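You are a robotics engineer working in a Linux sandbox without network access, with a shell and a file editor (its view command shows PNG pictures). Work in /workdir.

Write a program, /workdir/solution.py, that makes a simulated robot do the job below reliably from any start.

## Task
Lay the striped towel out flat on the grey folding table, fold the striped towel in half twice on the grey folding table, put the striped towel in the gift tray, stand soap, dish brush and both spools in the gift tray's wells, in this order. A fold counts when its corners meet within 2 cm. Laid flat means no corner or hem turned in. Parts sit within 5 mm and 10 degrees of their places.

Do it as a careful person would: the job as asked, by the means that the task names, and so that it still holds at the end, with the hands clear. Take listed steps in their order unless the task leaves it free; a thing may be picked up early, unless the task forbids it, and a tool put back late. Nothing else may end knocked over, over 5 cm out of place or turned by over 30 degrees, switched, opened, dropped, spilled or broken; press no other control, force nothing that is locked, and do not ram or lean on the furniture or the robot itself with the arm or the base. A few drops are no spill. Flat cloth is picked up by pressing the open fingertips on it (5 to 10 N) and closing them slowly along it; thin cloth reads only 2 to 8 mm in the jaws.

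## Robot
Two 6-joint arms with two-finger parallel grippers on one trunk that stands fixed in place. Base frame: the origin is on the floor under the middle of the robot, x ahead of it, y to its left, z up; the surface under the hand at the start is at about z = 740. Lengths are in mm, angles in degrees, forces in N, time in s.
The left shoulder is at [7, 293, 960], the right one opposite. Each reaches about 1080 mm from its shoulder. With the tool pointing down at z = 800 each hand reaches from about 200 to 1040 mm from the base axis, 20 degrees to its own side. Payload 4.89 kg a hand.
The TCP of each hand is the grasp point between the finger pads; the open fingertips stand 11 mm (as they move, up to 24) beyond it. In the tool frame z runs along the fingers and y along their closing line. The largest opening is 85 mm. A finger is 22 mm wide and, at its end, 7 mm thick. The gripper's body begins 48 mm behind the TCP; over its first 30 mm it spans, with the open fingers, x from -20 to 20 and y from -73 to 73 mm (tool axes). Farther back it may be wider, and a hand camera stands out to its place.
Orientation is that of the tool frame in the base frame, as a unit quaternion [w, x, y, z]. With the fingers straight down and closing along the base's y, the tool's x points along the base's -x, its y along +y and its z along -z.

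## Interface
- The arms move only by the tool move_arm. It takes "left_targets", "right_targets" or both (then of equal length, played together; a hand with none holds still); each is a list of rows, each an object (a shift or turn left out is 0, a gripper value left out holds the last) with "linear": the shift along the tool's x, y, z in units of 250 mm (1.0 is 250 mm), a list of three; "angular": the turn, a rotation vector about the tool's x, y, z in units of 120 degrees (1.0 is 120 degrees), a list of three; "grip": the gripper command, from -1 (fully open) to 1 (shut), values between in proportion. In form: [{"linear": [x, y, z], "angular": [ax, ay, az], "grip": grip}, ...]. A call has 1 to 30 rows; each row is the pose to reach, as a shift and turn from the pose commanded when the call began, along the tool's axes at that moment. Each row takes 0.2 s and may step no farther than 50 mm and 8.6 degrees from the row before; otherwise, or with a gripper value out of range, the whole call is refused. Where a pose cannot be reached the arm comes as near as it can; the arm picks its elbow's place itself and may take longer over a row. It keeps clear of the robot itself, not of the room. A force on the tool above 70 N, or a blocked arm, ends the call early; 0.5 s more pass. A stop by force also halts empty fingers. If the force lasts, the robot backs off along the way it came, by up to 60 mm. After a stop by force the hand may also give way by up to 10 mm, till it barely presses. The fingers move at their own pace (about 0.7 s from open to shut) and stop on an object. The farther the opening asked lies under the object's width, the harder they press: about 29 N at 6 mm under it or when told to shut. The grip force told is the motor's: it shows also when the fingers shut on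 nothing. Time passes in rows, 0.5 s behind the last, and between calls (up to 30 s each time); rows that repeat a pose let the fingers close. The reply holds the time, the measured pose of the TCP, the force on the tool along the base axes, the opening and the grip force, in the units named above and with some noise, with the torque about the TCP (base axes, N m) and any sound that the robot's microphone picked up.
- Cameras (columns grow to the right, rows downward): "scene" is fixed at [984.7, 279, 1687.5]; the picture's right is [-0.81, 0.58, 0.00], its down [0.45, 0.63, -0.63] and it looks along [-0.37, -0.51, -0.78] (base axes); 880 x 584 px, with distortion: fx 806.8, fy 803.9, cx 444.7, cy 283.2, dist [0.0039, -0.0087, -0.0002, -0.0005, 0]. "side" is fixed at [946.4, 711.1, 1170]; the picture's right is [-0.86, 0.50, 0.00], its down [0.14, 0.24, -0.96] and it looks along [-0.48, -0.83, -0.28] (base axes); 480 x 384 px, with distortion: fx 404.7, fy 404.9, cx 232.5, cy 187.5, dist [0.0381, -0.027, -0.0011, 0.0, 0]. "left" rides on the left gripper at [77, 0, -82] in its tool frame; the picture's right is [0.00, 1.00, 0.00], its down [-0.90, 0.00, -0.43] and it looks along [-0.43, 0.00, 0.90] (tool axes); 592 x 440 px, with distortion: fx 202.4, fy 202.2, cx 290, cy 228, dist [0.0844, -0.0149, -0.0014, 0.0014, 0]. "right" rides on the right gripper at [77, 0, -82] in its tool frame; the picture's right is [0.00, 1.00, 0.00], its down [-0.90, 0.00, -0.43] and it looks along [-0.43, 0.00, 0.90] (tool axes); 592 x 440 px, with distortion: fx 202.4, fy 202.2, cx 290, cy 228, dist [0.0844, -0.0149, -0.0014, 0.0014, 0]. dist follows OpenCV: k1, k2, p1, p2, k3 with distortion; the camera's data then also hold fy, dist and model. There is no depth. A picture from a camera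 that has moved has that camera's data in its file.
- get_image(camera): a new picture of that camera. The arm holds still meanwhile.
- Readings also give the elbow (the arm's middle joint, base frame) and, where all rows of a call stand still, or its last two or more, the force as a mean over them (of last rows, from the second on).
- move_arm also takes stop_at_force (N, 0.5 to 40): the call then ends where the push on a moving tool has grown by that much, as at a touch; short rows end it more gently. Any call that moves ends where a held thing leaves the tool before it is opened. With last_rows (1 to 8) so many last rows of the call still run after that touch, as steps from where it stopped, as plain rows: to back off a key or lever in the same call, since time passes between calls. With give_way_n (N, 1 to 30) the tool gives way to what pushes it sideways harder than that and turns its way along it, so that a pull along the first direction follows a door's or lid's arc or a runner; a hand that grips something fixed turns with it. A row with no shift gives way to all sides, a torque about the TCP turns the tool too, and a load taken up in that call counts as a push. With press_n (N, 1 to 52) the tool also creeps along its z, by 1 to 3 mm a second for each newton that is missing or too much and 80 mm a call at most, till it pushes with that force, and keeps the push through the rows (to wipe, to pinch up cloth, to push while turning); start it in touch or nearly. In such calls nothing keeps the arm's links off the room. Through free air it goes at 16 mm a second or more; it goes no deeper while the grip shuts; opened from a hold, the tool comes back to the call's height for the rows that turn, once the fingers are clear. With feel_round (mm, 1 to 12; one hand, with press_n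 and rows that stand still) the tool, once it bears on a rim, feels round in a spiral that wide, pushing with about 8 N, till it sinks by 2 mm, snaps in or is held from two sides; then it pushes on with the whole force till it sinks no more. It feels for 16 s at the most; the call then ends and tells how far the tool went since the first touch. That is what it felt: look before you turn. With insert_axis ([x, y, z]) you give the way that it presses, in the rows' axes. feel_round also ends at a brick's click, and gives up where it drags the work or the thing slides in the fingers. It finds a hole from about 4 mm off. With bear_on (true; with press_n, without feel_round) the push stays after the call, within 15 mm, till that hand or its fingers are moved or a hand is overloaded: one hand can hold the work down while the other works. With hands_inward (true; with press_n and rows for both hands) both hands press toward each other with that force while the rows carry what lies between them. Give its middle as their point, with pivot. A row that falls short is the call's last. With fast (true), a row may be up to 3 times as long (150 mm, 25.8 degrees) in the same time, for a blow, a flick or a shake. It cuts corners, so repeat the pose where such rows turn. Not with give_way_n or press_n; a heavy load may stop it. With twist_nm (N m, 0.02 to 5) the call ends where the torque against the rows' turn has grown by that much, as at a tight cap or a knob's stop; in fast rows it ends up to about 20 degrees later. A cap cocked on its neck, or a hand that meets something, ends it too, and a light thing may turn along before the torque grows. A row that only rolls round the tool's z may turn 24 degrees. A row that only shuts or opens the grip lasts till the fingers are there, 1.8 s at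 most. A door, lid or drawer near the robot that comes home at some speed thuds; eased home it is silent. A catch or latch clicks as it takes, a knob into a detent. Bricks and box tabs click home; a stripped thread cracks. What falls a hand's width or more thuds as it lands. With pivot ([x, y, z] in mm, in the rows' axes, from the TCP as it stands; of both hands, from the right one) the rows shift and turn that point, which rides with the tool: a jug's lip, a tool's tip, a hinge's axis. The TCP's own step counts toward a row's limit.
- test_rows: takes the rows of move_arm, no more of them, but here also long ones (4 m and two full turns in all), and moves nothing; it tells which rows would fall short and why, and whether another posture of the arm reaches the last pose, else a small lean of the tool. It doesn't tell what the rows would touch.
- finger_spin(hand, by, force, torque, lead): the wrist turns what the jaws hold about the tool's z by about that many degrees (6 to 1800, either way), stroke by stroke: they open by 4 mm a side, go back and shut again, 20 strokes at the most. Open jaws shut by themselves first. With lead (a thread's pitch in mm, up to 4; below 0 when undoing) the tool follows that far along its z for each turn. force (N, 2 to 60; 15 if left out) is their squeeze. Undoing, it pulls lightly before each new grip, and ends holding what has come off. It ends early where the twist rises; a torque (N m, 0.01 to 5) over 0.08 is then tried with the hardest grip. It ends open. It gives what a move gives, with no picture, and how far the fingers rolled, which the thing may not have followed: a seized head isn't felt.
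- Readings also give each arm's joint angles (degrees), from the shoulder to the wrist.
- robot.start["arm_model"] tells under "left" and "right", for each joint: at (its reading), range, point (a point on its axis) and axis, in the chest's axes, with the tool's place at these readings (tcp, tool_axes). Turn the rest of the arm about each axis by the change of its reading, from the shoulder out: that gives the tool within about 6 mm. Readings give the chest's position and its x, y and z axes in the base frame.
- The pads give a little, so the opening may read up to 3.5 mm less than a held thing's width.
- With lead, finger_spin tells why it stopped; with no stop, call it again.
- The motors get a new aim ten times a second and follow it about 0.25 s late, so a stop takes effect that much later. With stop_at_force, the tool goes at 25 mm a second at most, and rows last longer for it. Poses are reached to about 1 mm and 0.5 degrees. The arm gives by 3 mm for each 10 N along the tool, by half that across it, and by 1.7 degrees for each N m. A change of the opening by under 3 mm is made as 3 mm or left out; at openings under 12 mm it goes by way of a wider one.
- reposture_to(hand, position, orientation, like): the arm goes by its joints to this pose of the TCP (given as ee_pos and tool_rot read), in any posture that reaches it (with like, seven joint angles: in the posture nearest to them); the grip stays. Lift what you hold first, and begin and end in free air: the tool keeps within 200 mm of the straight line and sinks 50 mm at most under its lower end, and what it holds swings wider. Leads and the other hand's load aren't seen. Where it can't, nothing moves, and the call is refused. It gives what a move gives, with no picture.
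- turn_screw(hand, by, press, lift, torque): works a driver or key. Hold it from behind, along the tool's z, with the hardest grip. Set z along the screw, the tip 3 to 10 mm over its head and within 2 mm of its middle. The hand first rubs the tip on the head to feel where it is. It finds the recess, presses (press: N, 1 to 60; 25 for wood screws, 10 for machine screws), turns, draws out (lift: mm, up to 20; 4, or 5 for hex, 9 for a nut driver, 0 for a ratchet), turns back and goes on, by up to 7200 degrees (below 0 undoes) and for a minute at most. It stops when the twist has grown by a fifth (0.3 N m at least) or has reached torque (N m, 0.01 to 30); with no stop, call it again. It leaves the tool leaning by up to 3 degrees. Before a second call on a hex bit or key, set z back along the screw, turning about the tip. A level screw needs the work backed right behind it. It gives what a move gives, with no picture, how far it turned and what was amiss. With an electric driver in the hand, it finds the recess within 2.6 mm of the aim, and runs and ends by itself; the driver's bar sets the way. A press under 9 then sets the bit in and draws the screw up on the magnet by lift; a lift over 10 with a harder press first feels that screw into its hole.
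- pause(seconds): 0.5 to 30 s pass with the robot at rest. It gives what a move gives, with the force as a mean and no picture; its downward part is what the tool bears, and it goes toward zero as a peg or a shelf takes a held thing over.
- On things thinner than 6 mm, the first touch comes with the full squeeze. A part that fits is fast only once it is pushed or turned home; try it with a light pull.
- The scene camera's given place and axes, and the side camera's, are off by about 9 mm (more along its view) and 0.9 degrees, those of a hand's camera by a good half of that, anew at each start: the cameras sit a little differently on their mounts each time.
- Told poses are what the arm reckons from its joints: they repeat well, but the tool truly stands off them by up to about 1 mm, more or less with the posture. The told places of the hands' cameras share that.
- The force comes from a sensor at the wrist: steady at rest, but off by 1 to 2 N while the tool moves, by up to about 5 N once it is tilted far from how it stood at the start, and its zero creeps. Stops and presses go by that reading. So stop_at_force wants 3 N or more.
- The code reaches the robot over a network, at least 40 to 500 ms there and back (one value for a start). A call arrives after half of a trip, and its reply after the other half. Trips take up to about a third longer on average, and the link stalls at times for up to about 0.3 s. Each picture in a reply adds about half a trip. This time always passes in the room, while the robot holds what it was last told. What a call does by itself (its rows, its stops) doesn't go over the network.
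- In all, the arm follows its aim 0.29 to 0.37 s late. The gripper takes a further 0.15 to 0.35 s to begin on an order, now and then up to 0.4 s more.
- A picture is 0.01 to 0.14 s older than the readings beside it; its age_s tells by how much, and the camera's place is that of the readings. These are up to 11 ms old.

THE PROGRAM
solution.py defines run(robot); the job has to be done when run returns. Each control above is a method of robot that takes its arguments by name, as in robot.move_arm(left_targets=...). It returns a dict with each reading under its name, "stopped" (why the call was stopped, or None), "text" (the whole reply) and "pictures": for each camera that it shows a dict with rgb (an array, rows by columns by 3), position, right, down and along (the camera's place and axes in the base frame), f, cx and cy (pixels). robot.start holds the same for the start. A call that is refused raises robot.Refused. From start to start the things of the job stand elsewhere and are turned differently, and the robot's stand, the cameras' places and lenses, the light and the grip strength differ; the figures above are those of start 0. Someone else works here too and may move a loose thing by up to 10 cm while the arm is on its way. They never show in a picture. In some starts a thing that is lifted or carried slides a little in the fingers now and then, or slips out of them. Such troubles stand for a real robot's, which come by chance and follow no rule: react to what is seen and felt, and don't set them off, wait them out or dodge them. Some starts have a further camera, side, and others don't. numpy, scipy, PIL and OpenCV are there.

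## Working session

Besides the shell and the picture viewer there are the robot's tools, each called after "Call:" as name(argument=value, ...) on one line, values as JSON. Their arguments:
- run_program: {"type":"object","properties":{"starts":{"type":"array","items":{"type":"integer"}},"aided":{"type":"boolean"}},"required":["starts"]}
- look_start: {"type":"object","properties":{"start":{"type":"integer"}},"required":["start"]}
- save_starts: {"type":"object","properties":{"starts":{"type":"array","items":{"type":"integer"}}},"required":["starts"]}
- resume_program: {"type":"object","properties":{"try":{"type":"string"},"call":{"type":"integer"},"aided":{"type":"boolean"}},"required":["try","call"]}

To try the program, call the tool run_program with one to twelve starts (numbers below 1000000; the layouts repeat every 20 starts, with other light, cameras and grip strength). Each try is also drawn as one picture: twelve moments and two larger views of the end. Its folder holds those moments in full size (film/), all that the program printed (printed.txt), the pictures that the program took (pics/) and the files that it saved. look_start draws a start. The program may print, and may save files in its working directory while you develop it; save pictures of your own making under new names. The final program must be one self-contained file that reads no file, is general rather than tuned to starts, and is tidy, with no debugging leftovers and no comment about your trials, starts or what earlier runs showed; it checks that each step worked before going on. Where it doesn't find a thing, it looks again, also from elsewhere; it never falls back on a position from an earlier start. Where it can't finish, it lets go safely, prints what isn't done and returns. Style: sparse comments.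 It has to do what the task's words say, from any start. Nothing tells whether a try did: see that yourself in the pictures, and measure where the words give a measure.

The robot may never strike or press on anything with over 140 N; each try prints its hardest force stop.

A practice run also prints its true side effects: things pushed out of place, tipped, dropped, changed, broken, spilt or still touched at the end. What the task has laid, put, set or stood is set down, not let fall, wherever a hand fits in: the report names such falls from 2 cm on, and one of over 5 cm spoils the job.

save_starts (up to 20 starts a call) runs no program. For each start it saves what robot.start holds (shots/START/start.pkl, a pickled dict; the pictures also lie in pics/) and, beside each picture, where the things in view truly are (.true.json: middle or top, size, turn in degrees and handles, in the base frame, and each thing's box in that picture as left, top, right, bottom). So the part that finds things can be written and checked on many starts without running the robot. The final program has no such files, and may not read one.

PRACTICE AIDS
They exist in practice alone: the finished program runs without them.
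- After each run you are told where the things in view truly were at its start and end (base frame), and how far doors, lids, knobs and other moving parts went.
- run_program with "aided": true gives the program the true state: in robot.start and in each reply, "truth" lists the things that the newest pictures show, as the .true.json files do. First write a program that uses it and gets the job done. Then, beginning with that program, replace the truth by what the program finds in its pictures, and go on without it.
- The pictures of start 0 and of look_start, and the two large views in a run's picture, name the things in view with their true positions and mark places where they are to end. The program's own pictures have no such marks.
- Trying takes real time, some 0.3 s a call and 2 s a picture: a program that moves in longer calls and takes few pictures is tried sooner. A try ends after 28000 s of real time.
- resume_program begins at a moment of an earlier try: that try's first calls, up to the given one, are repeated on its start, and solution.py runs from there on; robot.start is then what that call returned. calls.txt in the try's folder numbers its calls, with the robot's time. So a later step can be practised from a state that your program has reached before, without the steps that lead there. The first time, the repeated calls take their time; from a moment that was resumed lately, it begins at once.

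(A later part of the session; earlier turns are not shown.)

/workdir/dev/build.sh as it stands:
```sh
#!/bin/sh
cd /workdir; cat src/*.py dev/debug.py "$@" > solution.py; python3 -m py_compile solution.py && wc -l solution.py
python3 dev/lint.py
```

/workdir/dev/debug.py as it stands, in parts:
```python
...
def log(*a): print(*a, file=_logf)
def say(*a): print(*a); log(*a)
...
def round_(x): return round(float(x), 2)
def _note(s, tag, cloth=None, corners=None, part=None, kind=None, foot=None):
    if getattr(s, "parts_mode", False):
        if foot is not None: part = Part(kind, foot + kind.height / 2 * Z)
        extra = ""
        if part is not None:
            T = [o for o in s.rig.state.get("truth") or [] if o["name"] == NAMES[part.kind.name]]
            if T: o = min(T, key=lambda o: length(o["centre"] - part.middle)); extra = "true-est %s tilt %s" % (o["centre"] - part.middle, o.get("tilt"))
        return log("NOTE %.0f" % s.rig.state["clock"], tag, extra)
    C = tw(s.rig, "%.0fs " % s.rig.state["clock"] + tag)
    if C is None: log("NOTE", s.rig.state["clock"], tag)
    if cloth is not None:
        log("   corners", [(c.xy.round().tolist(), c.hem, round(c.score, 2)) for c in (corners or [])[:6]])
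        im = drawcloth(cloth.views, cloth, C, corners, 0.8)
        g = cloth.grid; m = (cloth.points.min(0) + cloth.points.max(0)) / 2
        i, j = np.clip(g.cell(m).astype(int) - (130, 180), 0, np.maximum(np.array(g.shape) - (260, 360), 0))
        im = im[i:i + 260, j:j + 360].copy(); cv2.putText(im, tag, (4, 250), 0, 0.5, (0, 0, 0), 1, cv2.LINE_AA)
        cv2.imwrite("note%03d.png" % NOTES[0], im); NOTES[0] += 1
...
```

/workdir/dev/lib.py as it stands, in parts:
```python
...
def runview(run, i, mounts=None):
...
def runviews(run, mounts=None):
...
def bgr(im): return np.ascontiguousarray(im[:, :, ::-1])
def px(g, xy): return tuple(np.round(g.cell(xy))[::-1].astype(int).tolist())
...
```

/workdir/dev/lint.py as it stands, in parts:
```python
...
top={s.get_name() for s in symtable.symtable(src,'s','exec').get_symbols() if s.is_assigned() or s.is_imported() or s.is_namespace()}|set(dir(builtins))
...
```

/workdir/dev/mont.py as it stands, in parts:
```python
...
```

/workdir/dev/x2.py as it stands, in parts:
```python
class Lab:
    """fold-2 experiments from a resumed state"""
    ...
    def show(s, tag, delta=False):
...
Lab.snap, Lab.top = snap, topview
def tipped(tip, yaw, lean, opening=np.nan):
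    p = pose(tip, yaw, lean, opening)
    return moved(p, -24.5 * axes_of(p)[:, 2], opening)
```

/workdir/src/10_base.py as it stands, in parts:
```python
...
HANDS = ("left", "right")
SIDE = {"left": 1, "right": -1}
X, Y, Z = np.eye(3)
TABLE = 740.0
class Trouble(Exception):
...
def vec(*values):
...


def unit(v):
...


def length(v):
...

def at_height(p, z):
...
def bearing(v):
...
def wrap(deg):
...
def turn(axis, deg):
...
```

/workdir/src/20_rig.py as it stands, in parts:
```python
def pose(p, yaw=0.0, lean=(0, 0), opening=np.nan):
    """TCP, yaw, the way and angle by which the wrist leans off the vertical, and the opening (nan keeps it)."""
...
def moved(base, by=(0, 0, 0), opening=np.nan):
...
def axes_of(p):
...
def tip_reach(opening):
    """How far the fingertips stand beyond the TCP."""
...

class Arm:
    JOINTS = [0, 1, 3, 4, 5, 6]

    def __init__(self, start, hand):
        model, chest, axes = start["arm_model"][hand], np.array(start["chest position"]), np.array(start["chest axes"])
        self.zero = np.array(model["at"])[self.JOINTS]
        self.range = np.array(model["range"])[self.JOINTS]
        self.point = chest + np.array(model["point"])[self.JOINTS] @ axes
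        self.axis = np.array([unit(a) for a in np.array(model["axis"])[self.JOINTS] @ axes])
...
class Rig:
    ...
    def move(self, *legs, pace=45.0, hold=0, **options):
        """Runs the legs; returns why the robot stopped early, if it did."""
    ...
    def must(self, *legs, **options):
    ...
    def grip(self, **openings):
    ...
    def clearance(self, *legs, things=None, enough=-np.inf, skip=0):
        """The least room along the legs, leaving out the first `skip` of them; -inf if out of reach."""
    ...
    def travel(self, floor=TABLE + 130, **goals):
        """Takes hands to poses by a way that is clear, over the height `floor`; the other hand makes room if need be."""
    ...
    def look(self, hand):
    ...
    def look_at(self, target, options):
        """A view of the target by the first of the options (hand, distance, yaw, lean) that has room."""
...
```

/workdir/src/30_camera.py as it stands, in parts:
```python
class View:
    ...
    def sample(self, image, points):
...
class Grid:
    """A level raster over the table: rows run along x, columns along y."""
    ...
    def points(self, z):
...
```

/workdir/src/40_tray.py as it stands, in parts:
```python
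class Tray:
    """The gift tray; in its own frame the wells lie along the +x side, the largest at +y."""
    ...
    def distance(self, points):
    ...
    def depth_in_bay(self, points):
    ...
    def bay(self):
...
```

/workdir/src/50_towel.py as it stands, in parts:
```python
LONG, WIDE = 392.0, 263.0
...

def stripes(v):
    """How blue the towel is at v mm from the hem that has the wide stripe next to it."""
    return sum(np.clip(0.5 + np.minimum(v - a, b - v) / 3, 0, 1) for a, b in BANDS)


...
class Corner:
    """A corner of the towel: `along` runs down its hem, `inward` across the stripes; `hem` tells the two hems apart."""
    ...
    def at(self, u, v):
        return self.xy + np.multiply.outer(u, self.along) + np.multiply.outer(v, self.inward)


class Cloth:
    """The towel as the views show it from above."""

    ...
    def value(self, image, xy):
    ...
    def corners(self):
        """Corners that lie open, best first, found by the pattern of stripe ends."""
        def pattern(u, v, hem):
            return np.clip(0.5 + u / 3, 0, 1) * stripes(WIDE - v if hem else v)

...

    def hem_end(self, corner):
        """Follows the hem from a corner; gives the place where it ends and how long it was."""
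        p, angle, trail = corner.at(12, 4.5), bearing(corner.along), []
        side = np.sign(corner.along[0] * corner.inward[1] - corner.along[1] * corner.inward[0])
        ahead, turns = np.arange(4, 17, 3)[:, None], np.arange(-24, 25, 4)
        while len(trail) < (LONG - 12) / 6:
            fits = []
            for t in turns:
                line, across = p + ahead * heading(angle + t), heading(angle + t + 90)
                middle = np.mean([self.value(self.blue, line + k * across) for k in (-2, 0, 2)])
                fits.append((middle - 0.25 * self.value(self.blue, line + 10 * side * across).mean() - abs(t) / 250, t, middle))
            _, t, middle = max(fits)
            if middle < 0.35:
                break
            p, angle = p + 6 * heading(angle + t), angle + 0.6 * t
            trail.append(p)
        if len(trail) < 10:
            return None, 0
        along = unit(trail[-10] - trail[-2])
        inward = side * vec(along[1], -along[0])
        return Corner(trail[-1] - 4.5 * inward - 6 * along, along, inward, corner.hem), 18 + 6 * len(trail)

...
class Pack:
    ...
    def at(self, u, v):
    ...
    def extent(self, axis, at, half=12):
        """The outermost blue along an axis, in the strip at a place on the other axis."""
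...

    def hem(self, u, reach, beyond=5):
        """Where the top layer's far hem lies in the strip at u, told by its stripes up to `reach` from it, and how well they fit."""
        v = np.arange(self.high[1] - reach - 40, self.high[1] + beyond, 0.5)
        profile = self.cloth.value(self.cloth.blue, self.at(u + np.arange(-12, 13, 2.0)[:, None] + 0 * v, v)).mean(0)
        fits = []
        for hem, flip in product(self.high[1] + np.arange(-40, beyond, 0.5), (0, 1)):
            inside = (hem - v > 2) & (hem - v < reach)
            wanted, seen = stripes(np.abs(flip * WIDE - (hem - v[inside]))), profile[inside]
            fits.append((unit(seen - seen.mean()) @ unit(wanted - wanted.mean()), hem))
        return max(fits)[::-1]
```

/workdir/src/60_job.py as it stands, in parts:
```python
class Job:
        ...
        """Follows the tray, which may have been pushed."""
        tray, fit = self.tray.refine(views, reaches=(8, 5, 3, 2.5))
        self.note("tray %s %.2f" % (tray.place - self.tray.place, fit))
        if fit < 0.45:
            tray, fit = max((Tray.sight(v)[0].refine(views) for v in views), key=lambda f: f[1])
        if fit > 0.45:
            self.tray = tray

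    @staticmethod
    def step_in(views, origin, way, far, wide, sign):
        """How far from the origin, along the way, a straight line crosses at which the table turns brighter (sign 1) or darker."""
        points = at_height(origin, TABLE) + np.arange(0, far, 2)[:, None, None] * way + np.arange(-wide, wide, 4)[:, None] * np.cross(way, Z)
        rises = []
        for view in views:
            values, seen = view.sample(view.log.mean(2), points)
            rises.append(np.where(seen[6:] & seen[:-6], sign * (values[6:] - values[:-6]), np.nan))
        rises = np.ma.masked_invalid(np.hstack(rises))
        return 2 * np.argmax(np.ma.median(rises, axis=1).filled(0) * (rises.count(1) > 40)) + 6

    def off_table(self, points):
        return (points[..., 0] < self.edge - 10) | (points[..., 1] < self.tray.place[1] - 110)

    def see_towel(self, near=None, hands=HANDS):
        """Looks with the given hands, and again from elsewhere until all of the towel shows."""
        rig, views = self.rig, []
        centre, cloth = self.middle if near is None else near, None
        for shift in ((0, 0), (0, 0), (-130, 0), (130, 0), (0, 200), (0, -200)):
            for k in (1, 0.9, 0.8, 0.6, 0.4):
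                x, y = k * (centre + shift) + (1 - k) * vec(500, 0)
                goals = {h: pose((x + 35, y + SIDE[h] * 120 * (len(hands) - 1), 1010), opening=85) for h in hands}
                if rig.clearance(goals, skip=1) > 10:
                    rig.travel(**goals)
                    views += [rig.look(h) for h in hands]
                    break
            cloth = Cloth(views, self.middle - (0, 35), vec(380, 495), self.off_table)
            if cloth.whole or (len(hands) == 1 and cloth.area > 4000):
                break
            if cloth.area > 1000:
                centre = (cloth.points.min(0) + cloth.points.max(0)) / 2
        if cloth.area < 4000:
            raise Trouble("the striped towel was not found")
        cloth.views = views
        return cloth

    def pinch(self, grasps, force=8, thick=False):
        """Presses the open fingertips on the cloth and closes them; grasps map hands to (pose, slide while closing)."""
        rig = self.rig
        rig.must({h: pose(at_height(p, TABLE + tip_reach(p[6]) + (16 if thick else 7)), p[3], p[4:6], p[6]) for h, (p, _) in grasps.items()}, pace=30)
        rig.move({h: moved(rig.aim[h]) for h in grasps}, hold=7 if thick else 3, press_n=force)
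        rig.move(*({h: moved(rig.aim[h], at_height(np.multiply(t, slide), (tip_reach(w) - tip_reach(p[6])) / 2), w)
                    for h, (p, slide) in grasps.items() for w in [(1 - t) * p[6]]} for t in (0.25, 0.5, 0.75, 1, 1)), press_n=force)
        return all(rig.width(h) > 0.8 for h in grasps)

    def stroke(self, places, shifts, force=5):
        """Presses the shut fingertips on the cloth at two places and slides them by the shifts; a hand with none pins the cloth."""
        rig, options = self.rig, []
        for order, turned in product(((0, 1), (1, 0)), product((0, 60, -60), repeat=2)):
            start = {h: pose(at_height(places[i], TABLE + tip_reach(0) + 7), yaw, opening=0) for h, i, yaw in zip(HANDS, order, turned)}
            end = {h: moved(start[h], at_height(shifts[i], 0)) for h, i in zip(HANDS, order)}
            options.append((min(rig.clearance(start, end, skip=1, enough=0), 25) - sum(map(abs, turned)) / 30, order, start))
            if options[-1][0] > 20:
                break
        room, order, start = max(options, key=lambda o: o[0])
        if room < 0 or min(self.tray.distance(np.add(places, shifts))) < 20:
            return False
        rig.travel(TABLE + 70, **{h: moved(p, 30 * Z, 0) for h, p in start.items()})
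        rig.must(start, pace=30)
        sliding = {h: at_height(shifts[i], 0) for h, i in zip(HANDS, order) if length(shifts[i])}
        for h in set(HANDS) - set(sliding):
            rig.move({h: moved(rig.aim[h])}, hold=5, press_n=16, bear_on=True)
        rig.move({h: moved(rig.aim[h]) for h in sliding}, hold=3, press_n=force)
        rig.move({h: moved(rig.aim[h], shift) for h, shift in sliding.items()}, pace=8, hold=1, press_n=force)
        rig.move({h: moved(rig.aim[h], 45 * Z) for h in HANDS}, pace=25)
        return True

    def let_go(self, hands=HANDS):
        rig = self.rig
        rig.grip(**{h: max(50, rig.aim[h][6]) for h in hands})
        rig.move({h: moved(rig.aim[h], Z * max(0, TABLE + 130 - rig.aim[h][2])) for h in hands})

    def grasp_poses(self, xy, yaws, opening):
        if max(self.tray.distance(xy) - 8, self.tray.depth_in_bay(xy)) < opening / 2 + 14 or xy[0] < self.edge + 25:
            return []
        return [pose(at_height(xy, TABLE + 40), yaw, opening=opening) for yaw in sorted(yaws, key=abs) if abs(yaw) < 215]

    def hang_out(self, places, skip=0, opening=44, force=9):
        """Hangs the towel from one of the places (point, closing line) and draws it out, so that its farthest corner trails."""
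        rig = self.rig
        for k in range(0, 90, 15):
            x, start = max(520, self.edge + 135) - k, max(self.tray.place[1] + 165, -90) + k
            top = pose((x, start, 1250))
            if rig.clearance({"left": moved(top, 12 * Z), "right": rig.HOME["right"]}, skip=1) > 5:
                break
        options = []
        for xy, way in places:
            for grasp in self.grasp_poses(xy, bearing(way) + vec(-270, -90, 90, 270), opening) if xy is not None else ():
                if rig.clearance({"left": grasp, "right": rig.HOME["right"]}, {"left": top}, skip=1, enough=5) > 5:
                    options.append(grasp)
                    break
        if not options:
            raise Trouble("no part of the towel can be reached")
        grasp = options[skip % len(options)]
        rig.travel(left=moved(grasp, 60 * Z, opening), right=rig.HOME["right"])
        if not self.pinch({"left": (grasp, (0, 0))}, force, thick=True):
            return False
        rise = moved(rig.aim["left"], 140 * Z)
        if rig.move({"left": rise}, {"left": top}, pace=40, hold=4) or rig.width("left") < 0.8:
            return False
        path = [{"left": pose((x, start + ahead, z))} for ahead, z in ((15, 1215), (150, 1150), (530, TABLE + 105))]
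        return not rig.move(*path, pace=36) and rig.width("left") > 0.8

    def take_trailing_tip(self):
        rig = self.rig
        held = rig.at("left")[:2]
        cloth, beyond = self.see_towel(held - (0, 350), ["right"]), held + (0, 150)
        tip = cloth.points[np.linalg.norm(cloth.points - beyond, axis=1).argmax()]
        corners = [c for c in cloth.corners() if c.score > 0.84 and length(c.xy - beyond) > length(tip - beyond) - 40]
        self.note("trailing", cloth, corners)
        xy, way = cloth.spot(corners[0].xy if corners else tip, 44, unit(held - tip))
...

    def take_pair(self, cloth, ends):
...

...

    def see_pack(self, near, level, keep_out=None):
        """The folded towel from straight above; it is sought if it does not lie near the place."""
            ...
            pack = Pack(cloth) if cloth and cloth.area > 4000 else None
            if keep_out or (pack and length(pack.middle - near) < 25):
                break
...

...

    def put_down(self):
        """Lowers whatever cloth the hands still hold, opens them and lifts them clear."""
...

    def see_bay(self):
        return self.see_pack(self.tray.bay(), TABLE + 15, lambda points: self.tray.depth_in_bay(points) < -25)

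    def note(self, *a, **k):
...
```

View /tmp/a.png

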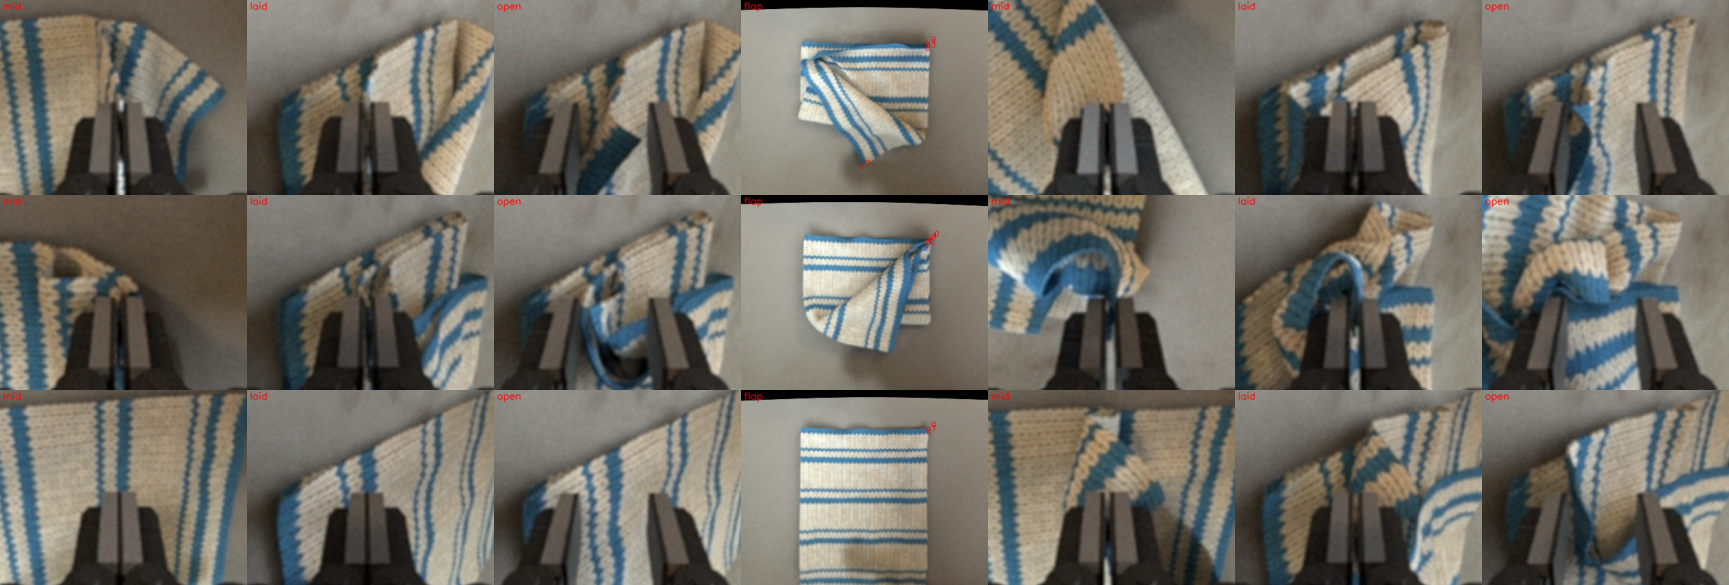

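```bash
cd /workdir; cat > dev/t23.py <<'EOF'
exec(open('/workdir/dev/lib.py').read())
for run in sys.argv[1:]:
    for v in runviews(run):
        C=[np.array(o['own_corners']) for o in v.truth if o['name']=='striped towel'][0]
        near=C[C[:,0].argmin()]
        t=time.time(); cl=Cloth([v],near[:2],80,step=1,level=748); cs=[c for c in cl.corners() if length(c.xy-near[:2])<45][:1]
        print(run[:3],v.index,'cam',(v.pose()[0]-near).round(),'%.1fs'%(time.time()-t),[((C[:,:2]-c.xy).round().astype(int).tolist(),c.hem,round(float(c.score),2),round(bearing(c.along))) for c in cs], C[:,2]-740)
EOF
python3 dev/t23.py 058_start51 059_start51 061_start51 062_start51 | cut -c1-200
```

```text
058 0 cam [ 97. -99. 279.] 0.3s [([[-2, 2], [3, 2], [269, -2], [264, -1]], 1, 0.97, -89)] [8. 3. 1. 9.]
058 1 cam [ 97. -97. 269.] 0.3s [([[-4, -2], [0, -1], [146, -87], [4, -1]], 0, 0.89, -94)] [ 8.  3.  7. 20.]
058 2 cam [ 98. -98. 271.] 0.3s [([[-8, -3], [-3, -3], [13, 0], [0, -2]], 0, 0.93, -95)] [ 8.  3. 22. 19.]
059 0 cam [ 97. -99. 279.] 0.3s [([[-2, 2], [3, 2], [269, -2], [264, -1]], 1, 0.97, -89)] [8. 3. 1. 9.]
059 1 cam [103.  82.  68.] 0.3s [([[-3, -1], [2, -1], [268, -5], [263, -4]], 1, 0.92, -87)] [8. 3. 1. 9.]
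059 2 cam [29. 92. 60.] 0.3s [([[27, 18], [28, 14], [166, -73], [2, 3]], 0, 0.78, -83)] [ 7.  1. 12. 15.]
059 3 cam [ 74. -92. 264.] 0.3s [([[25, 13], [26, 9], [164, -78], [0, -2]], 0, 0.83, -82)] [ 7.  1. 12. 15.]
059 4 cam [ 74. -95. 262.] 0.3s [([[24, 10], [26, 5], [15, -1], [-1, -5]], 0, 0.8, -81)] [ 7.  1. 20. 14.]
059 5 cam [31. 92. 61.] 0.4s [([[25, 18], [27, 13], [16, 7], [0, 3]], 0, 0.74, -86)] [ 7.  1. 20. 14.]
059 6 cam [33. 91. 66.] 0.3s [([[27, 12], [29, 6], [15, 3], [-2, -3]], 0, 0.72, -87)] [ 5.  2. 15.  9.]
061 0 cam [ 97. -99. 279.] 0.3s [([[-2, 2], [3, 2], [269, -2], [264, -1]], 1, 0.98, -89)] [8. 3. 1. 9.]
061 1 cam [110.  60. 192.] 0.3s [([[-1, 0], [3, 1], [247, -69], [138, -2]], 1, 0.97, -88)] [ 8.  3.  1. 99.]
061 2 cam [-57.  62.  79.] 0.2s [] [ 9.  3.  2. 23.]
061 3 cam [-57.  61.  82.] 0.2s [] [ 8.  3.  3. 39.]
061 4 cam [  47. -100.  271.] 0.3s [([[-1, 0], [3, 1], [189, -101], [8, 0]], 0, 0.9, -90)] [ 8.  3.  3. 20.]
061 5 cam [116.   3. 177.] 0.2s [([[1, -2], [5, -1], [111, -51], [10, -2]], 0, 0.88, -89)] [ 8.  3. 82. 20.]
061 6 cam [-57.  62.  86.] 0.1s [] [ 8.  3. 32. 20.]
061 7 cam [-57.  61.  88.] 0.1s [] [ 6.  3. 24. 14.]
062 0 cam [ 97. -99. 279.] 0.3s [([[-2, 2], [3, 2], [269, -2], [264, -1]], 1, 0.98, -89)] [8. 3. 1. 9.]
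062 1 cam [215.  53. 135.] 0.3s [([[-7, -4], [-6, -6], [211, -13], [210, -14]], 1, 0.67, -93)] [ 8.  2. 38. 52.]
062 2 cam [-58.  61.  81.] 0.1s [] [ 9.  2. 24. 33.]
062 3 cam [-57.  60.  81.] 0.1s [] [ 9.  2. 20. 24.]
062 4 cam [  47. -103.  271.] 0.3s [([[-4, 1], [-2, -1], [8, -6], [1, -4]], 0, 0.6, -96)] [ 9.  2. 17. 18.]
062 5 cam [-60. -25. 150.] 0.3s [([[5, 1], [7, 0], [41, -5], [38, -6]], 1, 0.66, -83)] [ 7.  3. 84. 69.]
062 6 cam [-43.  62.  87.] 0.2s [] [ 7.  3. 33. 26.]
062 7 cam [-42.  62.  91.] 0.3s [([[3, -25], [5, -27], [44, -28], [20, 20]], 0, 0.81, 63)] [ 3.  1. 30.  1.]
```

View /workdir/runs/061_start51/film/11_247s.png

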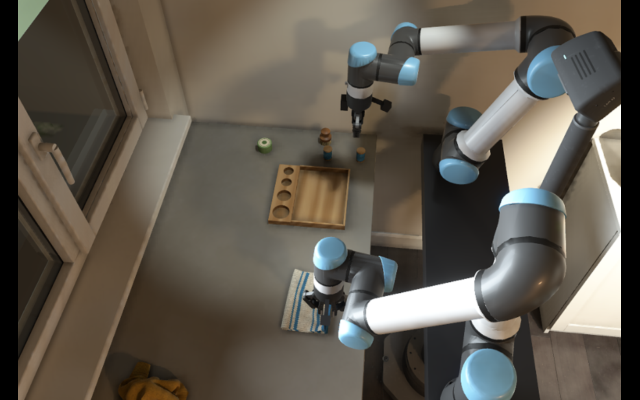

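```bash
cd /workdir; cp -r src src_bak_063; python3 - <<'EOF'
s=open('src/50_towel.py').read()
s=s.replace('''def stripes(v):
    """How blue the towel is at v mm from the hem that has the wide stripe next to it."""
    return sum(''','''def stripes(v, hem):
    """How blue the towel is at v mm from a hem; hem 0 has the wide stripe next to it."""
    v = WIDE - v if hem else v
    return sum(''')
s=s.replace("stripes(WIDE - v if hem else v)","stripes(v, hem)")
s=s.replace("stripes(np.abs(flip * WIDE - (hem - v[inside])))","stripes(hem - v[inside], flip)")
s=s.replace('''        return self.xy + np.multiply.outer(u, self.along) + np.multiply.outer(v, self.inward)
''','''        return self.xy + np.multiply.outer(u, self.along) + np.multiply.outer(v, self.inward)

    def shifted(self, by):
        return Corner(self.xy + by, self.along, self.inward, self.hem, self.score)
''')
s=s.replace('''    def hem_end(self, corner):''','''    def top_corner(self, guess, reach=30):
        """The corner of the uppermost layer near a guess, told by its stripes alone, as lower layers may stand out."""
        def likeness(corner, u, v):
            weight = np.exp(-v / 70) * self.value(self.seen, corner.at(u, v))
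            pair = [self.value(self.blue, corner.at(u, v)), np.clip(0.5 + u / 3, 0, 1) * stripes(v, corner.hem)]
            a, b = (unit((weight * (p - (weight * p).sum() / (weight.sum() + 1))).ravel()) for p in pair)
            return a @ b

        best, shifts = guess, np.arange(-reach, reach + 0.1, 0.5)
        inner, end = np.mgrid[18:45:4, 11:112], np.mgrid[-12:26, 11:56:1.5]
        for _ in range(2):
            best = max((Corner(best.at(0, k), best.along, best.inward, hem) for k in shifts for hem in (0, 1) if guess.hem in (hem, None)),
                       key=lambda c: likeness(c, *inner))
            best = max((best.shifted(k * best.along) for k in shifts), key=lambda c: likeness(c, *end))
            best = max((Corner(best.xy, turn(Z, k)[:2, :2] @ best.along, turn(Z, k)[:2, :2] @ best.inward, best.hem) for k in range(-4, 5)),
                       key=lambda c: likeness(c, *end))
            shifts = shifts[np.abs(shifts) < 6]
        best = max((best.shifted(k * best.inward) for k in shifts / 2), key=lambda c: likeness(c, *end))
        best.score = likeness(best, *end)
        return best

    def hem_end(self, corner):''')
s=s.replace('''    def hem(self, u, reach, beyond=5):''','''    def corner(self, left, far):
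        along = -self.along if left else self.along
        u = (self.low, self.high)[left][0]
        return Corner(self.at(u, self.extent(1, u + 14 * along @ self.along)[far]), along, -self.across if far else self.across)

    def hem(self, u, reach, beyond=5):''')
open('src/50_towel.py','w').write(s)
EOF
cat > dev/t24.py <<'EOF'
exec(open('/workdir/dev/lib.py').read())
for spec in sys.argv[1:]:
    run,ids=spec.split(':')
    for i in ids.split(','):
        v=runview(run,int(i))
        C=[np.array(o['own_corners']) for o in v.truth if o['name']=='striped towel'][0]
        near=C[0]
        t=time.time(); cl=Cloth([v],near[:2]+(30,-10),100,step=1,level=752); c=cl.top_corner(Corner(near[:2],-Y[:2],X[:2]))
        print(run[:3],v.index,'cam',(v.pose()[0]-near).round(),'%.1fs'%(time.time()-t),(C[:,:2]-c.xy).round().astype(int).tolist(),c.hem,round(float(c.score),2),round(bearing(c.along)), C[:,2]-740)
EOF
python3 dev/t24.py 058_start51:0,1,2 059_start51:3,4 061_start51:1,4,5 062_start51:1,4 | cut -c1-200; grep -h "F1VIEWS" runs/051_*/log.txt | head -5; grep -n "F1VIEWS" -B3 -A3 dev/e17.py
```

```text
058 0 cam [ 97. -99. 279.] 0.2s [[-5, 3], [0, 3], [266, -1], [261, 0]] 1 0.97 -91 [8. 3. 1. 9.]
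058 1 cam [ 97. -97. 269.] 0.2s [[0, 6], [4, 7], [150, -79], [8, 7]] 0 0.74 -84 [ 8.  3.  7. 20.]
058 2 cam [ 98. -98. 271.] 0.1s [[-6, 8], [-1, 8], [15, 11], [2, 9]] 0 0.66 -82 [ 8.  3. 22. 19.]
059 3 cam [  49. -107.  272.] 0.1s [[26, 4], [27, 0], [165, -87], [1, -11]] 0 0.68 -92 [ 7.  1. 12. 15.]
059 4 cam [  49. -110.  269.] 0.1s [[20, 4], [22, 0], [12, -6], [-4, -10]] 0 0.82 -90 [ 7.  1. 20. 14.]
061 1 cam [110.  60. 192.] 0.1s [[-5, -3], [-1, -2], [243, -72], [134, -5]] 1 0.95 -92 [ 8.  3.  1. 99.]
061 4 cam [  47. -100.  271.] 0.2s [[2, 0], [6, 1], [192, -101], [11, 0]] 0 0.85 -88 [ 8.  3.  3. 20.]
061 5 cam [116.   3. 177.] 0.2s [[1, -2], [5, -2], [111, -52], [10, -2]] 0 0.89 -90 [ 8.  3. 82. 20.]
062 1 cam [215.  53. 135.] 0.1s [[-11, -2], [-10, -4], [207, -12], [206, -12]] 1 0.89 -90 [ 8.  2. 38. 52.]
062 4 cam [  47. -103.  271.] 0.2s [[22, 4], [24, 2], [34, -3], [27, -1]] 0 0.65 -83 [ 9.  2. 17. 18.]
F1VIEWS 82
F1VIEWS 58
F1VIEWS 158
F1VIEWS 82
F1VIEWS 46
15-            ring = job.flatten(); flat = tw(rig, "FLAT"); say("FLAT %.0f" % rig.state["clock"], job.shift, job.bias, job.second)
16-            pack = job.see_pack(job.fold_long(ring), TABLE + 5); log("PARAM", job.shift, *job.bias, *job.second); f1show(rig, flat)
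17-            if abs(pack.size[0] - 195) < 25:
18:                log("F1VIEWS", len(VIEWS) - 1); job.close_ups([pack.at(pack.high[0], v) for v in (pack.low[1], pack.high[1])], TABLE + 4)
19-                pack = job.see_pack(job.fold_across(pack), TABLE + 10); log("F2VIEWS", len(VIEWS) - 1); quad(rig, "F2")
20-                job.close_ups([pack.at(u, pack.high[1]) for u in (pack.low[0], pack.high[0])], TABLE + 7)
21-                corner = at_height(pack.at(*pack.high), TABLE + 5)
```

```bash
cd /workdir; cat > dev/t24.py <<'EOF'
exec(open('/workdir/dev/lib.py').read())
ims=[]
for spec in sys.argv[1:]:
    run,ids=spec.split(':')
    for i in ids.split(','):
        v=runview(run,int(i))
        C=[np.array(o['own_corners']) for o in v.truth if o['name']=='striped towel'][0]
        near=C[C[:,0].argsort()[:2]].mean(0); level=752
        t=time.time(); cl=Cloth([v],near[:2]+(30,-10),100,step=1,level=level); c=cl.top_corner(Corner(near[:2],-Y[:2],X[:2]))
        cam=v.pose()[0]; A=cam+(C-cam)*((level-cam[2])/(C[:,2]-cam[2]))[:,None]
        print(run[:3],v.index,'cam',(cam-near).round(),'%.1fs'%(time.time()-t),(A[:,:2]-c.xy).round().astype(int).tolist(),c.hem,round(float(c.score),2),round(bearing(c.along)), C[:,2]-740)
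        g=Grid(near[:2]+(35,-20),vec(60,55),0.36); im=bgr(v.sample(v.rgb,g.points(level))[0])
        for k,p in enumerate(A): cv2.circle(im,px(g,p),3,(0,0,255),1); cv2.putText(im,str(k),tuple(np.add(px(g,p),(5,-3)).tolist()),0,0.35,(0,0,255))
        cv2.line(im,px(g,c.xy),px(g,c.at(30,0)),(0,255,0)); cv2.line(im,px(g,c.xy),px(g,c.at(0,50)),(0,255,0)); ims.append(im)
ims+=[0*ims[0]]*(-len(ims)%5)
cv2.imwrite('/tmp/a.png',np.vstack([np.hstack(ims[i:i+5]) for i in range(0,len(ims),5)]))
EOF
python3 dev/t24.py 058_start51:0,1,2 059_start51:3,4 061_start51:1,4,5 062_start51:1,4 | cut -c1-200
```

```text
058 0 cam [ 94. -99. 282.] 0.2s [[-4, 2], [3, 0], [259, -4], [259, -1]] 1 0.97 -91 [8. 3. 1. 9.]
058 1 cam [ 95. -97. 271.] 0.2s [[1, 4], [7, 3], [149, -80], [5, 9]] 0 0.77 -85 [ 8.  3.  7. 20.]
058 2 cam [ 95. -98. 273.] 0.1s [[-5, 6], [2, 5], [12, 15], [-1, 12]] 0 0.66 -82 [ 8.  3. 22. 19.]
059 3 cam [  62. -100.  268.] 0.1s [[25, 0], [27, -7], [163, -89], [-2, -12]] 0 0.7 -97 [ 7.  1. 12. 15.]
059 4 cam [ 66. -97. 259.] 0.1s [[20, 2], [23, -5], [9, -4], [-6, -10]] 0 0.79 -93 [ 7.  1. 20. 14.]
061 1 cam [108.  59. 195.] 0.2s [[-2, -2], [4, 0], [236, -65], [160, -59]] 1 0.96 -92 [ 8.  3.  1. 99.]
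061 4 cam [  45. -100.  274.] 0.2s [[3, -1], [7, -2], [187, -100], [10, 4]] 0 0.85 -88 [ 8.  3.  3. 20.]
061 5 cam [114.   2. 179.] 0.2s [[4, -3], [11, -2], [107, -87], [5, -3]] 0 0.89 -90 [ 8.  3. 82. 20.]
062 1 cam [214.  54. 138.] 0.1s [[-4, -1], [5, -1], [208, -27], [207, -40]] 1 0.89 -90 [ 8.  2. 38. 52.]
062 4 cam [  46. -102.  274.] 0.1s [[23, 2], [26, -2], [34, -2], [26, 1]] 0 0.65 -83 [ 9.  2. 17. 18.]
```

View /tmp/a.png

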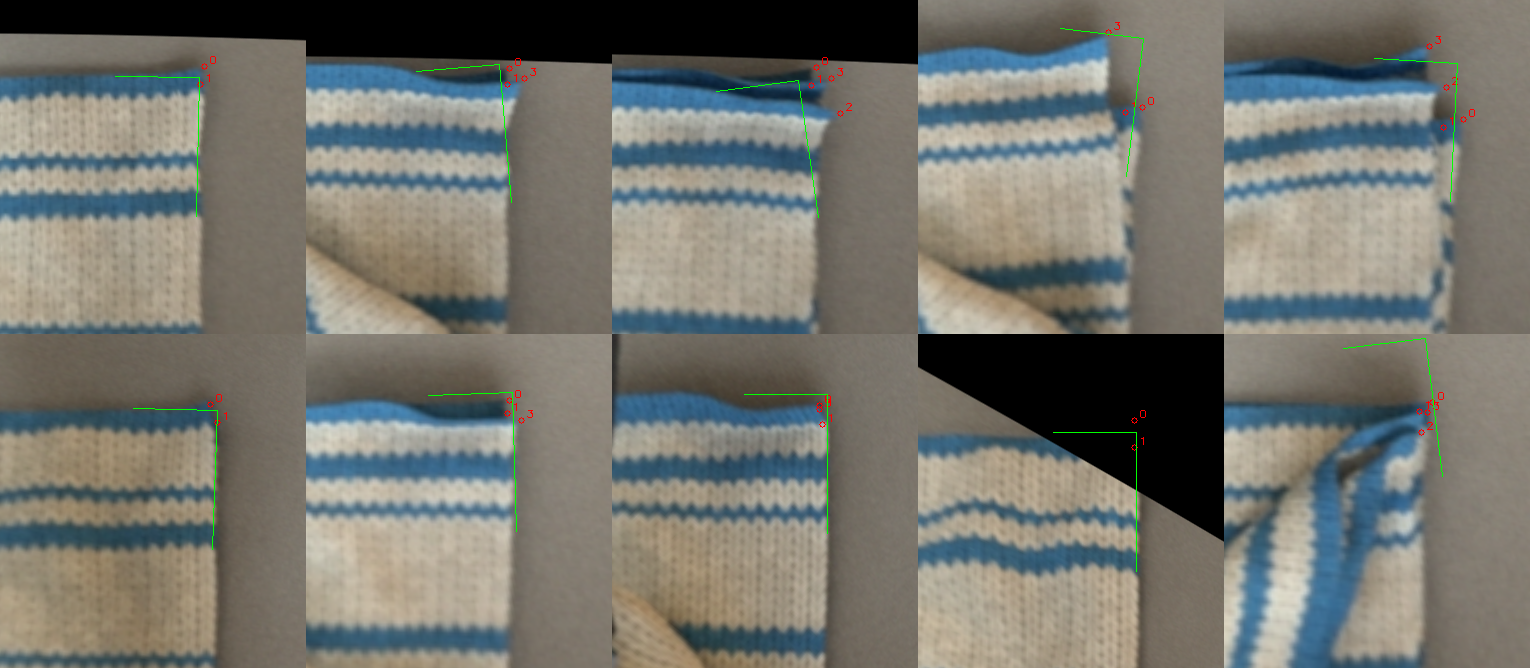

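```bash
cd /workdir; python3 - <<'EOF'
s=open('src/50_towel.py').read()
a=s.index("            best = max((Corner(best.xy, turn(Z, k)"); b=s.index("            shifts = shifts[np.abs(shifts) < 6]")
s=s[:a]+s[b:]
s=s.replace('''        best = max((best.shifted(k * best.inward) for k in shifts / 2), key=lambda c: likeness(c, *end))
''','''        best = max((best.shifted(k * best.inward) for k in shifts / 2), key=lambda c: likeness(c, *np.mgrid[4:26, 11:56:0.5]))
''')
open('src/50_towel.py','w').write(s)

s=open('src/10_base.py').read()
s=s.replace('''class Arm:''','''def tipped(tip, yaw, lean):
    """The pose that puts the shut fingertips at a point."""
    p = pose(tip, yaw, lean)
    return moved(p, -tip_reach(0) * axes_of(p)[:, 2])


class Arm:''')
open('src/10_base.py','w').write(s)

s=open('src/60_job.py').read()
a=s.index("    @staticmethod\n    def lay_path"); b=s.index("    def put_down")
new='''    @staticmethod
    def lay_path(hold, end, toward, hang, drag, lean, floor=TABLE):
        """Poses that lift a towel which hangs by `hang`, drag it down along `toward` and end at `end`."""
        middle, across = np.mean([p[:2] for p in hold.values()], axis=0), vec(-toward[1], toward[0])
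        spin = wrap(4 * (bearing(toward) - next(iter(hold.values()))[3])) / 4
        path = [{h: pose(at_height(p, floor + hang + 60), p[3]) for h, p in hold.items()}]
        for back, height, tilt in ((hang + drag + 35, hang + 55, 0), (hang + drag - 55, hang + 10, 0.2), (30, 52, 0.9), (0, 35, 1)):
            path.append({h: pose(at_height(end - back * toward + (turn(Z, spin)[:2, :2] @ (p[:2] - middle) @ across) * across, floor + height),
                                 p[3] + spin, tilt * lean * toward) for h, p in hold.items()})
        return path

    def fold_long(self, ring, opening=38):
        """Pinches the middle line, lifts the towel so that its halves hang together, and lays it over; gives where it lies."""
        rig, options, toward, line = self.rig, [], -Y[:2], unit(ring[2:].mean(0) - ring[:2].mean(0))
        places = [ring[:2].mean(0) + 15 * line, ring[2:].mean(0) - 15 * line]
        for hands, x, shift, *turns in product(permutations(HANDS), (620, 570), (0, 40), (0, -180, 180), (0, -180, 180)):
            hold = {h: pose(at_height(p, TABLE + 40), wrap(2 * bearing(line)) / 2 + t, opening=opening) for h, p, t in zip(hands, places, turns)}
            centre = vec(max(x, self.middle[0]), self.middle[1] + shift)
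            path = self.lay_path(hold, centre + (LONG / 4 - 7) * toward, toward, (LONG - opening) / 2 + 5, 55, 40)
            path.append({h: moved(p, -45 * axes_of(p)[:, 2]) for h, p in path[-1].items()})
            room = rig.clearance(hold, *path, skip=1, enough=3)
            cost = 620 - x + shift + sum(abs(p[3]) for p in hold.values())
            options.append((min(room, 30) - cost / 20 if room > 3 else -np.inf, hold, path, centre))
        room, hold, path, centre = max(options, key=lambda o: o[0])
        if room > -np.inf and min(self.tray.distance(places)) > opening / 2 + 15:
            rig.travel(**{h: moved(p, 50 * Z, opening) for h, p in hold.items()})
            if self.pinch({h: (p, (0, 0)) for h, p in hold.items()}):
                if not rig.move(*path[:2], pace=25, hold=3) and min(map(rig.width, HANDS)) > 0.8 and not rig.move(*path[2:-1], pace=22):
                    rig.grip(left=24, right=24)
                    rig.move(path[-1], pace=15)
        self.put_down()
        return centre

    def pat(self, corner, floor=TABLE):
        """Presses down a corner that has curled up from being pinched."""
        rig, yaw = self.rig, wrap(2 * bearing(corner.along) + 180) / 2
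        over, on = (pose(at_height(corner.at(16, v), floor + tip_reach(14) + z), yaw, opening=14) for v, z in ((22, 30), (7, 11)))
        hand = next((h for h in HANDS if rig.clearance({h: on, HANDS[h == "left"]: rig.HOME[HANDS[h == "left"]]}, skip=1) > 5), None)
        if hand:
            rig.travel(floor + 75, **{hand: over})
            rig.must({hand: on}, pace=8)
            rig.move({hand: on}, hold=4, press_n=12)
            rig.move({hand: moved(rig.aim[hand], 60 * Z)})

    def top_corner(self, guess, level, reach=30, keep_out=None):
        view = self.rig.look_at(at_height(guess.at(10, 10), level), [(h, 165, 0, (lean, 0)) for lean in (0, -20, 20) for h in HANDS])
        if not view:
            raise Trouble("a corner of the towel is out of sight")
        corner = Cloth([view], guess.at(20, 40), 100, keep_out, 1, level).top_corner(guess, reach)
        self.note("top", mark=corner)
        return corner

    def turn_over(self, loose, goals, seen, wider):
        """Turns loose corners over onto their goals; gives how far the pinch has drawn the towel, told by the corner `seen`."""
        rig, openings = self.rig, {"left": 23 + wider, "right": 32 + wider}
        grasps = {h: pose(at_height(c.at(12, 2.5 + openings[h] / 2), TABLE + 40), bearing(c.along), opening=openings[h]) for h, c in loose.items()}

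        def arc(shift, lean):
            ends = {h: pose(at_height(goals[h].at(12, 21 + 5 * (h == "right")) + shift, TABLE + 40), bearing(goals[h].along)) for h in loose}
            height = min(100, 0.42 * max(length(ends[h][:2] - p[:2]) for h, p in grasps.items()))
            return [{h: tipped(at_height(p, TABLE + z), p[3], -tilt * lean * goals[h].inward) for h in loose for p in [grasps[h] + k * (ends[h] - grasps[h])]}
                    for k, z, tilt in ((0.14, 45, 0), (0.3, 0.85 * height, 0.1), (0.45, height, 0.3), (0.75, 15 + 0.6 * height, 0.75), (1, 26, 1))]

        idle = {h: rig.HOME[h] for h in HANDS if h not in loose}
        lean = next((k for k in (50, 42, 34) if rig.clearance({**idle, **grasps}, *arc(0, k), skip=1, enough=3) > 3), None)
        if not lean:
            raise Trouble("the towel cannot be folded where it lies")
        rig.travel(TABLE + 90, **idle, **{h: moved(p, 50 * Z, p[6]) for h, p in grasps.items()})
        shift, path = vec(0, 0), arc(0, lean)
        held = self.pinch({h: (p, (0, 0)) for h, p in grasps.items()}, 6, thick=True)
        self.note("pinched")
        if held and not rig.move(*path[:3], pace=18):
            now = Cloth([rig.look(min(loose))], seen.at(20, 40), 100, step=1, level=TABLE + 9).top_corner(seen, 20)
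            self.note("flight", mark=now)
            shift = (now.xy - seen.xy) * (now.score > 0.55)
            rig.move(*arc(shift, lean)[3:], pace=15, hold=1)
        elif held:
            rig.move(*path[1::-1], {h: moved(p, -6 * Z) for h, p in grasps.items()}, pace=18)
        rig.grip(**{h: 24 for h in loose})
        back = {h: moved(rig.aim[h], -30 * axes_of(rig.aim[h])[:, 2]) for h in loose}
        rig.move(back, pace=10)
        rig.move({h: pose(at_height(p[:2] + 25 * goals[h].inward, TABLE + 125), p[3]) for h, p in back.items()})
        self.note("turned")
        return shift

    def fold_across(self, pack):
        """Turns the far half onto the near one, first the upper layer and then the lower; gives the packet if its corners meet."""
        goals = {"left": self.top_corner(pack.corner(1, 0), TABLE + 5), "right": pack.corner(0, 0)}
        loose, seen, laid, misses = {"left": pack.corner(1, 1), "right": pack.corner(0, 1)}, goals["left"], [vec(0, 0)], 0
        for _ in range(6):
            loose = {h: self.top_corner(c, TABLE + 5, 10) for h, c in loose.items()}
            shift = self.turn_over(loose, goals, seen, 3 * misses)
            goals, seen = {h: c.shifted(shift) for h, c in goals.items()}, seen.shifted(shift)
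            if "left" in loose:
                self.pat(goals["left"])
            pack, before = self.see_pack((goals["left"].at(98, 90) + goals["right"].at(98, 90)) / 2, TABLE + 8, seek=False), loose
            if not pack:
                return None
            found = [c for c in pack.cloth.corners() if c.score > 0.8 and c.hem != goals["left"].hem and c.inward @ goals["left"].inward < 0.2
                     and all(length(c.xy - goal.xy) > 60 for goal in goals.values())]
            loose = {HANDS[int(c.along @ goals["left"].along < 0)]: c for c in found[::-1]}
            self.note("loose %s" % {h: (c.xy, c.score) for h, c in loose.items()})
            misses += all(h in loose and length(loose[h].xy - c.xy) < 30 for h, c in before.items())
            seen = self.top_corner(Corner(goals["left"].xy, seen.along, seen.inward), TABLE + 12)
            laid.append(seen.xy - goals["left"].xy)
            if not loose:
                spread = max(length(a - b) for a in laid for b in laid)
                self.note("fold2 %s spread %.1f size %s" % (np.round(laid).tolist(), spread, pack.size))
                return pack if seen.score > 0.6 and spread < 13 and np.all(np.abs(pack.size - (197, 133)) < 15) else None

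    def stow(self, pack, grip=63):
        """Takes the packet by its last crease, with one finger of each hand on it and one beside it, and lays it in the bay."""
        rig, opening, inward, toward = self.rig, grip + 10, -pack.across, self.tray.turn[:2, 0]
        crease = pack.crease()
        hold = {h: pose(at_height(pack.at(u, crease - grip + opening / 2), TABLE + 40), bearing(-inward) - 90 * SIDE[h], opening=opening)
                for h, u in (("left", pack.high[0] - 22), ("right", pack.low[0] + 24))}
        held = {h: moved(p, at_height(opening / 2 * inward, 0)) for h, p in hold.items()}
        for drag, lean in product(self.drags, (0, 12, 24, -12)):
            path = self.lay_path(held, self.tray.bay() + (69 - grip) * toward, toward, 139 - grip, drag, 0, Tray.FLOOR)
            path = [{h: moved(p, rise * Z) + pose(0 * Z, 0, k * lean * toward, 0) for h, p in path[i].items()}
                    for i, rise, k in ((0, 30, 0), (1, 30, 1), (1, 14, 1), (2, 10, 0.8), (3, 0, 0.1), (4, 0, 0))]
            if rig.clearance(hold, *path, skip=1, enough=0) > 0 and rig.clearance({"left": moved(path[1]["left"], 15 * X)}, skip=1) > -np.inf:
                break
        else:
            return
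        self.note("stow drag %d lean %d" % (drag, lean))
        rig.travel(**{h: moved(p, 50 * Z, opening) for h, p in hold.items()})
        if self.pinch({h: (p, opening / 2 * inward) for h, p in hold.items()}, thick=True):
            self.note("stow pinched")
            if not (rig.move(path[0], pace=25, hold=3) or self.note("stow up") or rig.move(*path[1:3], pace=30, hold=3) or rig.move(*path[3:], pace=22)):
                rig.move({h: moved(rig.aim[h]) for h in HANDS}, hold=5, press_n=6)
                self.note("stow down")
                rig.move(*({h: moved(rig.aim[h], at_height(w / 2 * toward, tip_reach(w) - tip_reach(0)), w) for h in HANDS}
                           for w in np.linspace(16, grip - 4, 4)), press_n=6)
                rig.move({h: moved(rig.aim[h], 90 * Z) for h in HANDS})
        self.put_down()

'''
s=s[:a]+new+s[b:]
s=s.replace("def see_pack(self, near, level, keep_out=None):","def see_pack(self, near, level, keep_out=None, seek=True):").replace("if keep_out or (pack and","if not seek or (pack and").replace("self.tray.depth_in_bay(points) < -25)","self.tray.depth_in_bay(points) < -25, False)")
open('src/60_job.py','w').write(s)

s=open('src/50_towel.py').read()
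a=s.index("    def hem(self, u, reach")
s=s[:a]+'''    def crease(self):
        """The v of the far side of a packet whose hems lie toward the robot."""
        middle = Corner(self.at(self.high[0] - 60, self.low[1]), -self.along, self.across)
        return self.cloth.top_corner(middle, 20).xy @ self.across + 133

'''
open('src/50_towel.py','w').write(s)
s=open('dev/debug.py').read()
s=s.replace("kind=None, foot=None):","kind=None, foot=None, mark=None):").replace("    if C is None: log(","    if mark is not None and C is not None: log('   MARK', mark.hem, '%.2f' % mark.score, [(i, (p[:2] - mark.xy).round().tolist(), p[2] - 740) for i, p in enumerate(C) if length(p[:2] - mark.xy) < 45])\n    if C is None: log(")
open('dev/debug.py','w').write(s)
s=open('dev/x2.py').read()
s=s[:s.index("def tipped")]
open('dev/x2.py','w').write(s)
EOF
cat > dev/e20.py <<'EOF'
def run(robot):
    lab = Lab(robot); job = lab.job; lab.focus = lab.pack.middle - (50, 0); job.drags = (25, 5)
    pack = job.fold_across(lab.pack); lab.show("F2"); say("ok", bool(pack), "%.0f" % lab.rig.state["clock"]); lab.top("F2")
    pack = pack or job.see_pack(lab.focus, TABLE + 10); say("CALLS see calls.txt", lab.rig.state["clock"], "crease", pack.crease())
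    job.stow(pack); lab.show("stowed"); lab.focus = job.tray.bay(); lab.top("bay", hand="right")
    say("real %.0f" % (time.time() - lab.t0))
EOF
sh dev/build.sh dev/x2.py dev/e20.py
```

```text
1714 solution.py
UNDEFINED tipped in arc
```

Call:
resume_program(try="044_start51", call=98, aided=true)

```text
start 51: the program crashed; ended at 203 s after 9 calls; force stops 0; side effects: none; picture: runs/064_start51/film.png
truly, at the start (base frame, mm): striped towel middle [518.0, 6.0, 762.0], its own corners [[488.0, 132.0, 741.0], [568.0, 45.0, 741.0], [446.0, -28.0, 750.0], [547.0, 80.0, 774.0]], 25% lying open; grey folding table top [688.0, 103.0, 740.0], turned -90.0 degrees; gift tray top [508.0, -262.0, 745.0], turned -90.0 degrees; round soap middle [736.0, -474.0, 757.0], turned -164.0 degrees; dish brush middle [517.0, -532.0, 771.0], turned -169.0 degrees; yarn spool middle [383.0, -456.0, 765.0], turned 178.0 degrees; yarn spool middle [502.0, -453.0, 765.0], turned -135.0 degrees; gift tray middle [542.0, -262.0, 752.0], turned -90.0 degrees
truly, at the end (base frame, mm): striped towel middle [560.0, 136.0, 743.0], its own corners [[426.0, 232.0, 748.0], [431.0, 232.0, 743.0], [697.0, 228.0, 741.0], [692.0, 229.0, 749.0]], 52% lying open; grey folding table top [688.0, 103.0, 740.0], turned -90.0 degrees; gift tray top [508.0, -262.0, 745.0], turned -90.0 degrees; round soap middle [736.0, -474.0, 757.0], turned -164.0 degrees; dish brush middle [517.0, -532.0, 771.0], turned -169.0 degrees; yarn spool middle [383.0, -456.0, 765.0], turned 178.0 degrees; yarn spool middle [502.0, -453.0, 765.0], turned -135.0 degrees; gift tray middle [542.0, -262.0, 752.0], turned -90.0 degrees
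Traceback (most recent call last):
  File "solution.py", line 1711, in run
    pack = job.fold_across(lab.pack); lab.show("F2"); say("ok", bool(pack), "%.0f" % lab.rig.state["clock"]); lab.top("F2")
  File "solution.py", line 1245, in fold_across
    shift = self.turn_over(loose, goals, seen, 3 * misses)
  File "solution.py", line 1218, in turn_over
    lean = next((k for k in (50, 42, 34) if rig.clearance({**idle, **grasps}, *arc(0, k), skip=1, enough=3) > 3), None)
  File "solution.py", line 1218, in <genexpr>
    lean = next((k for k in (50, 42, 34) if rig.clearance({**idle, **grasps}, *arc(0, k), skip=1, enough=3) > 3), None)
                                                                               ~~~^^^^^^
  File "solution.py", line 1214, in arc
    return [{h: tipped(at_height(p, TABLE + z), p[3], -tilt * lean * goals[h].inward) for h in loose for p in [grasps[h] + k * (ends[h] - grasps[h])]}
                ^^^^^^
NameError: name 'tipped' is not defined
```

```bash
cd /workdir; grep -E "TOWEL|MARK|SHORT|short" runs/064_start51/log.txt | sed 's/ open .* top / top /; s/ sides.*//' | cut -c1-220
```

```text
TOWEL  [[426, 232, 748], [431, 232, 743], [697, 228, 741], [692, 229, 749]] top 750.0
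TOWEL F1 [[426, 232, 748], [431, 232, 743], [697, 228, 741], [692, 229, 749]] top 750.0
TOWEL 197s top [[426, 232, 748], [431, 232, 743], [697, 228, 741], [692, 229, 749]] top 750.0
   MARK 1 0.96 [(0, [-2.0, 0.0], np.float64(8.0)), (1, [2.0, 0.0], np.float64(3.0))]
TOWEL 200s top [[426, 232, 748], [431, 232, 743], [697, 228, 741], [692, 229, 749]] top 750.0
   MARK 0 0.98 [(2, [5.0, -3.0], np.float64(1.0)), (3, [0.0, -2.0], np.float64(9.0))]
TOWEL 203s top [[426, 232, 748], [431, 232, 743], [697, 228, 741], [692, 229, 749]] top 750.0
   MARK 0 0.97 []
```

View /workdir/runs/064_start51/snaps.png

```text
The path /workdir/runs/064_start51/snaps.png does not exist. Please provide a valid path.
```

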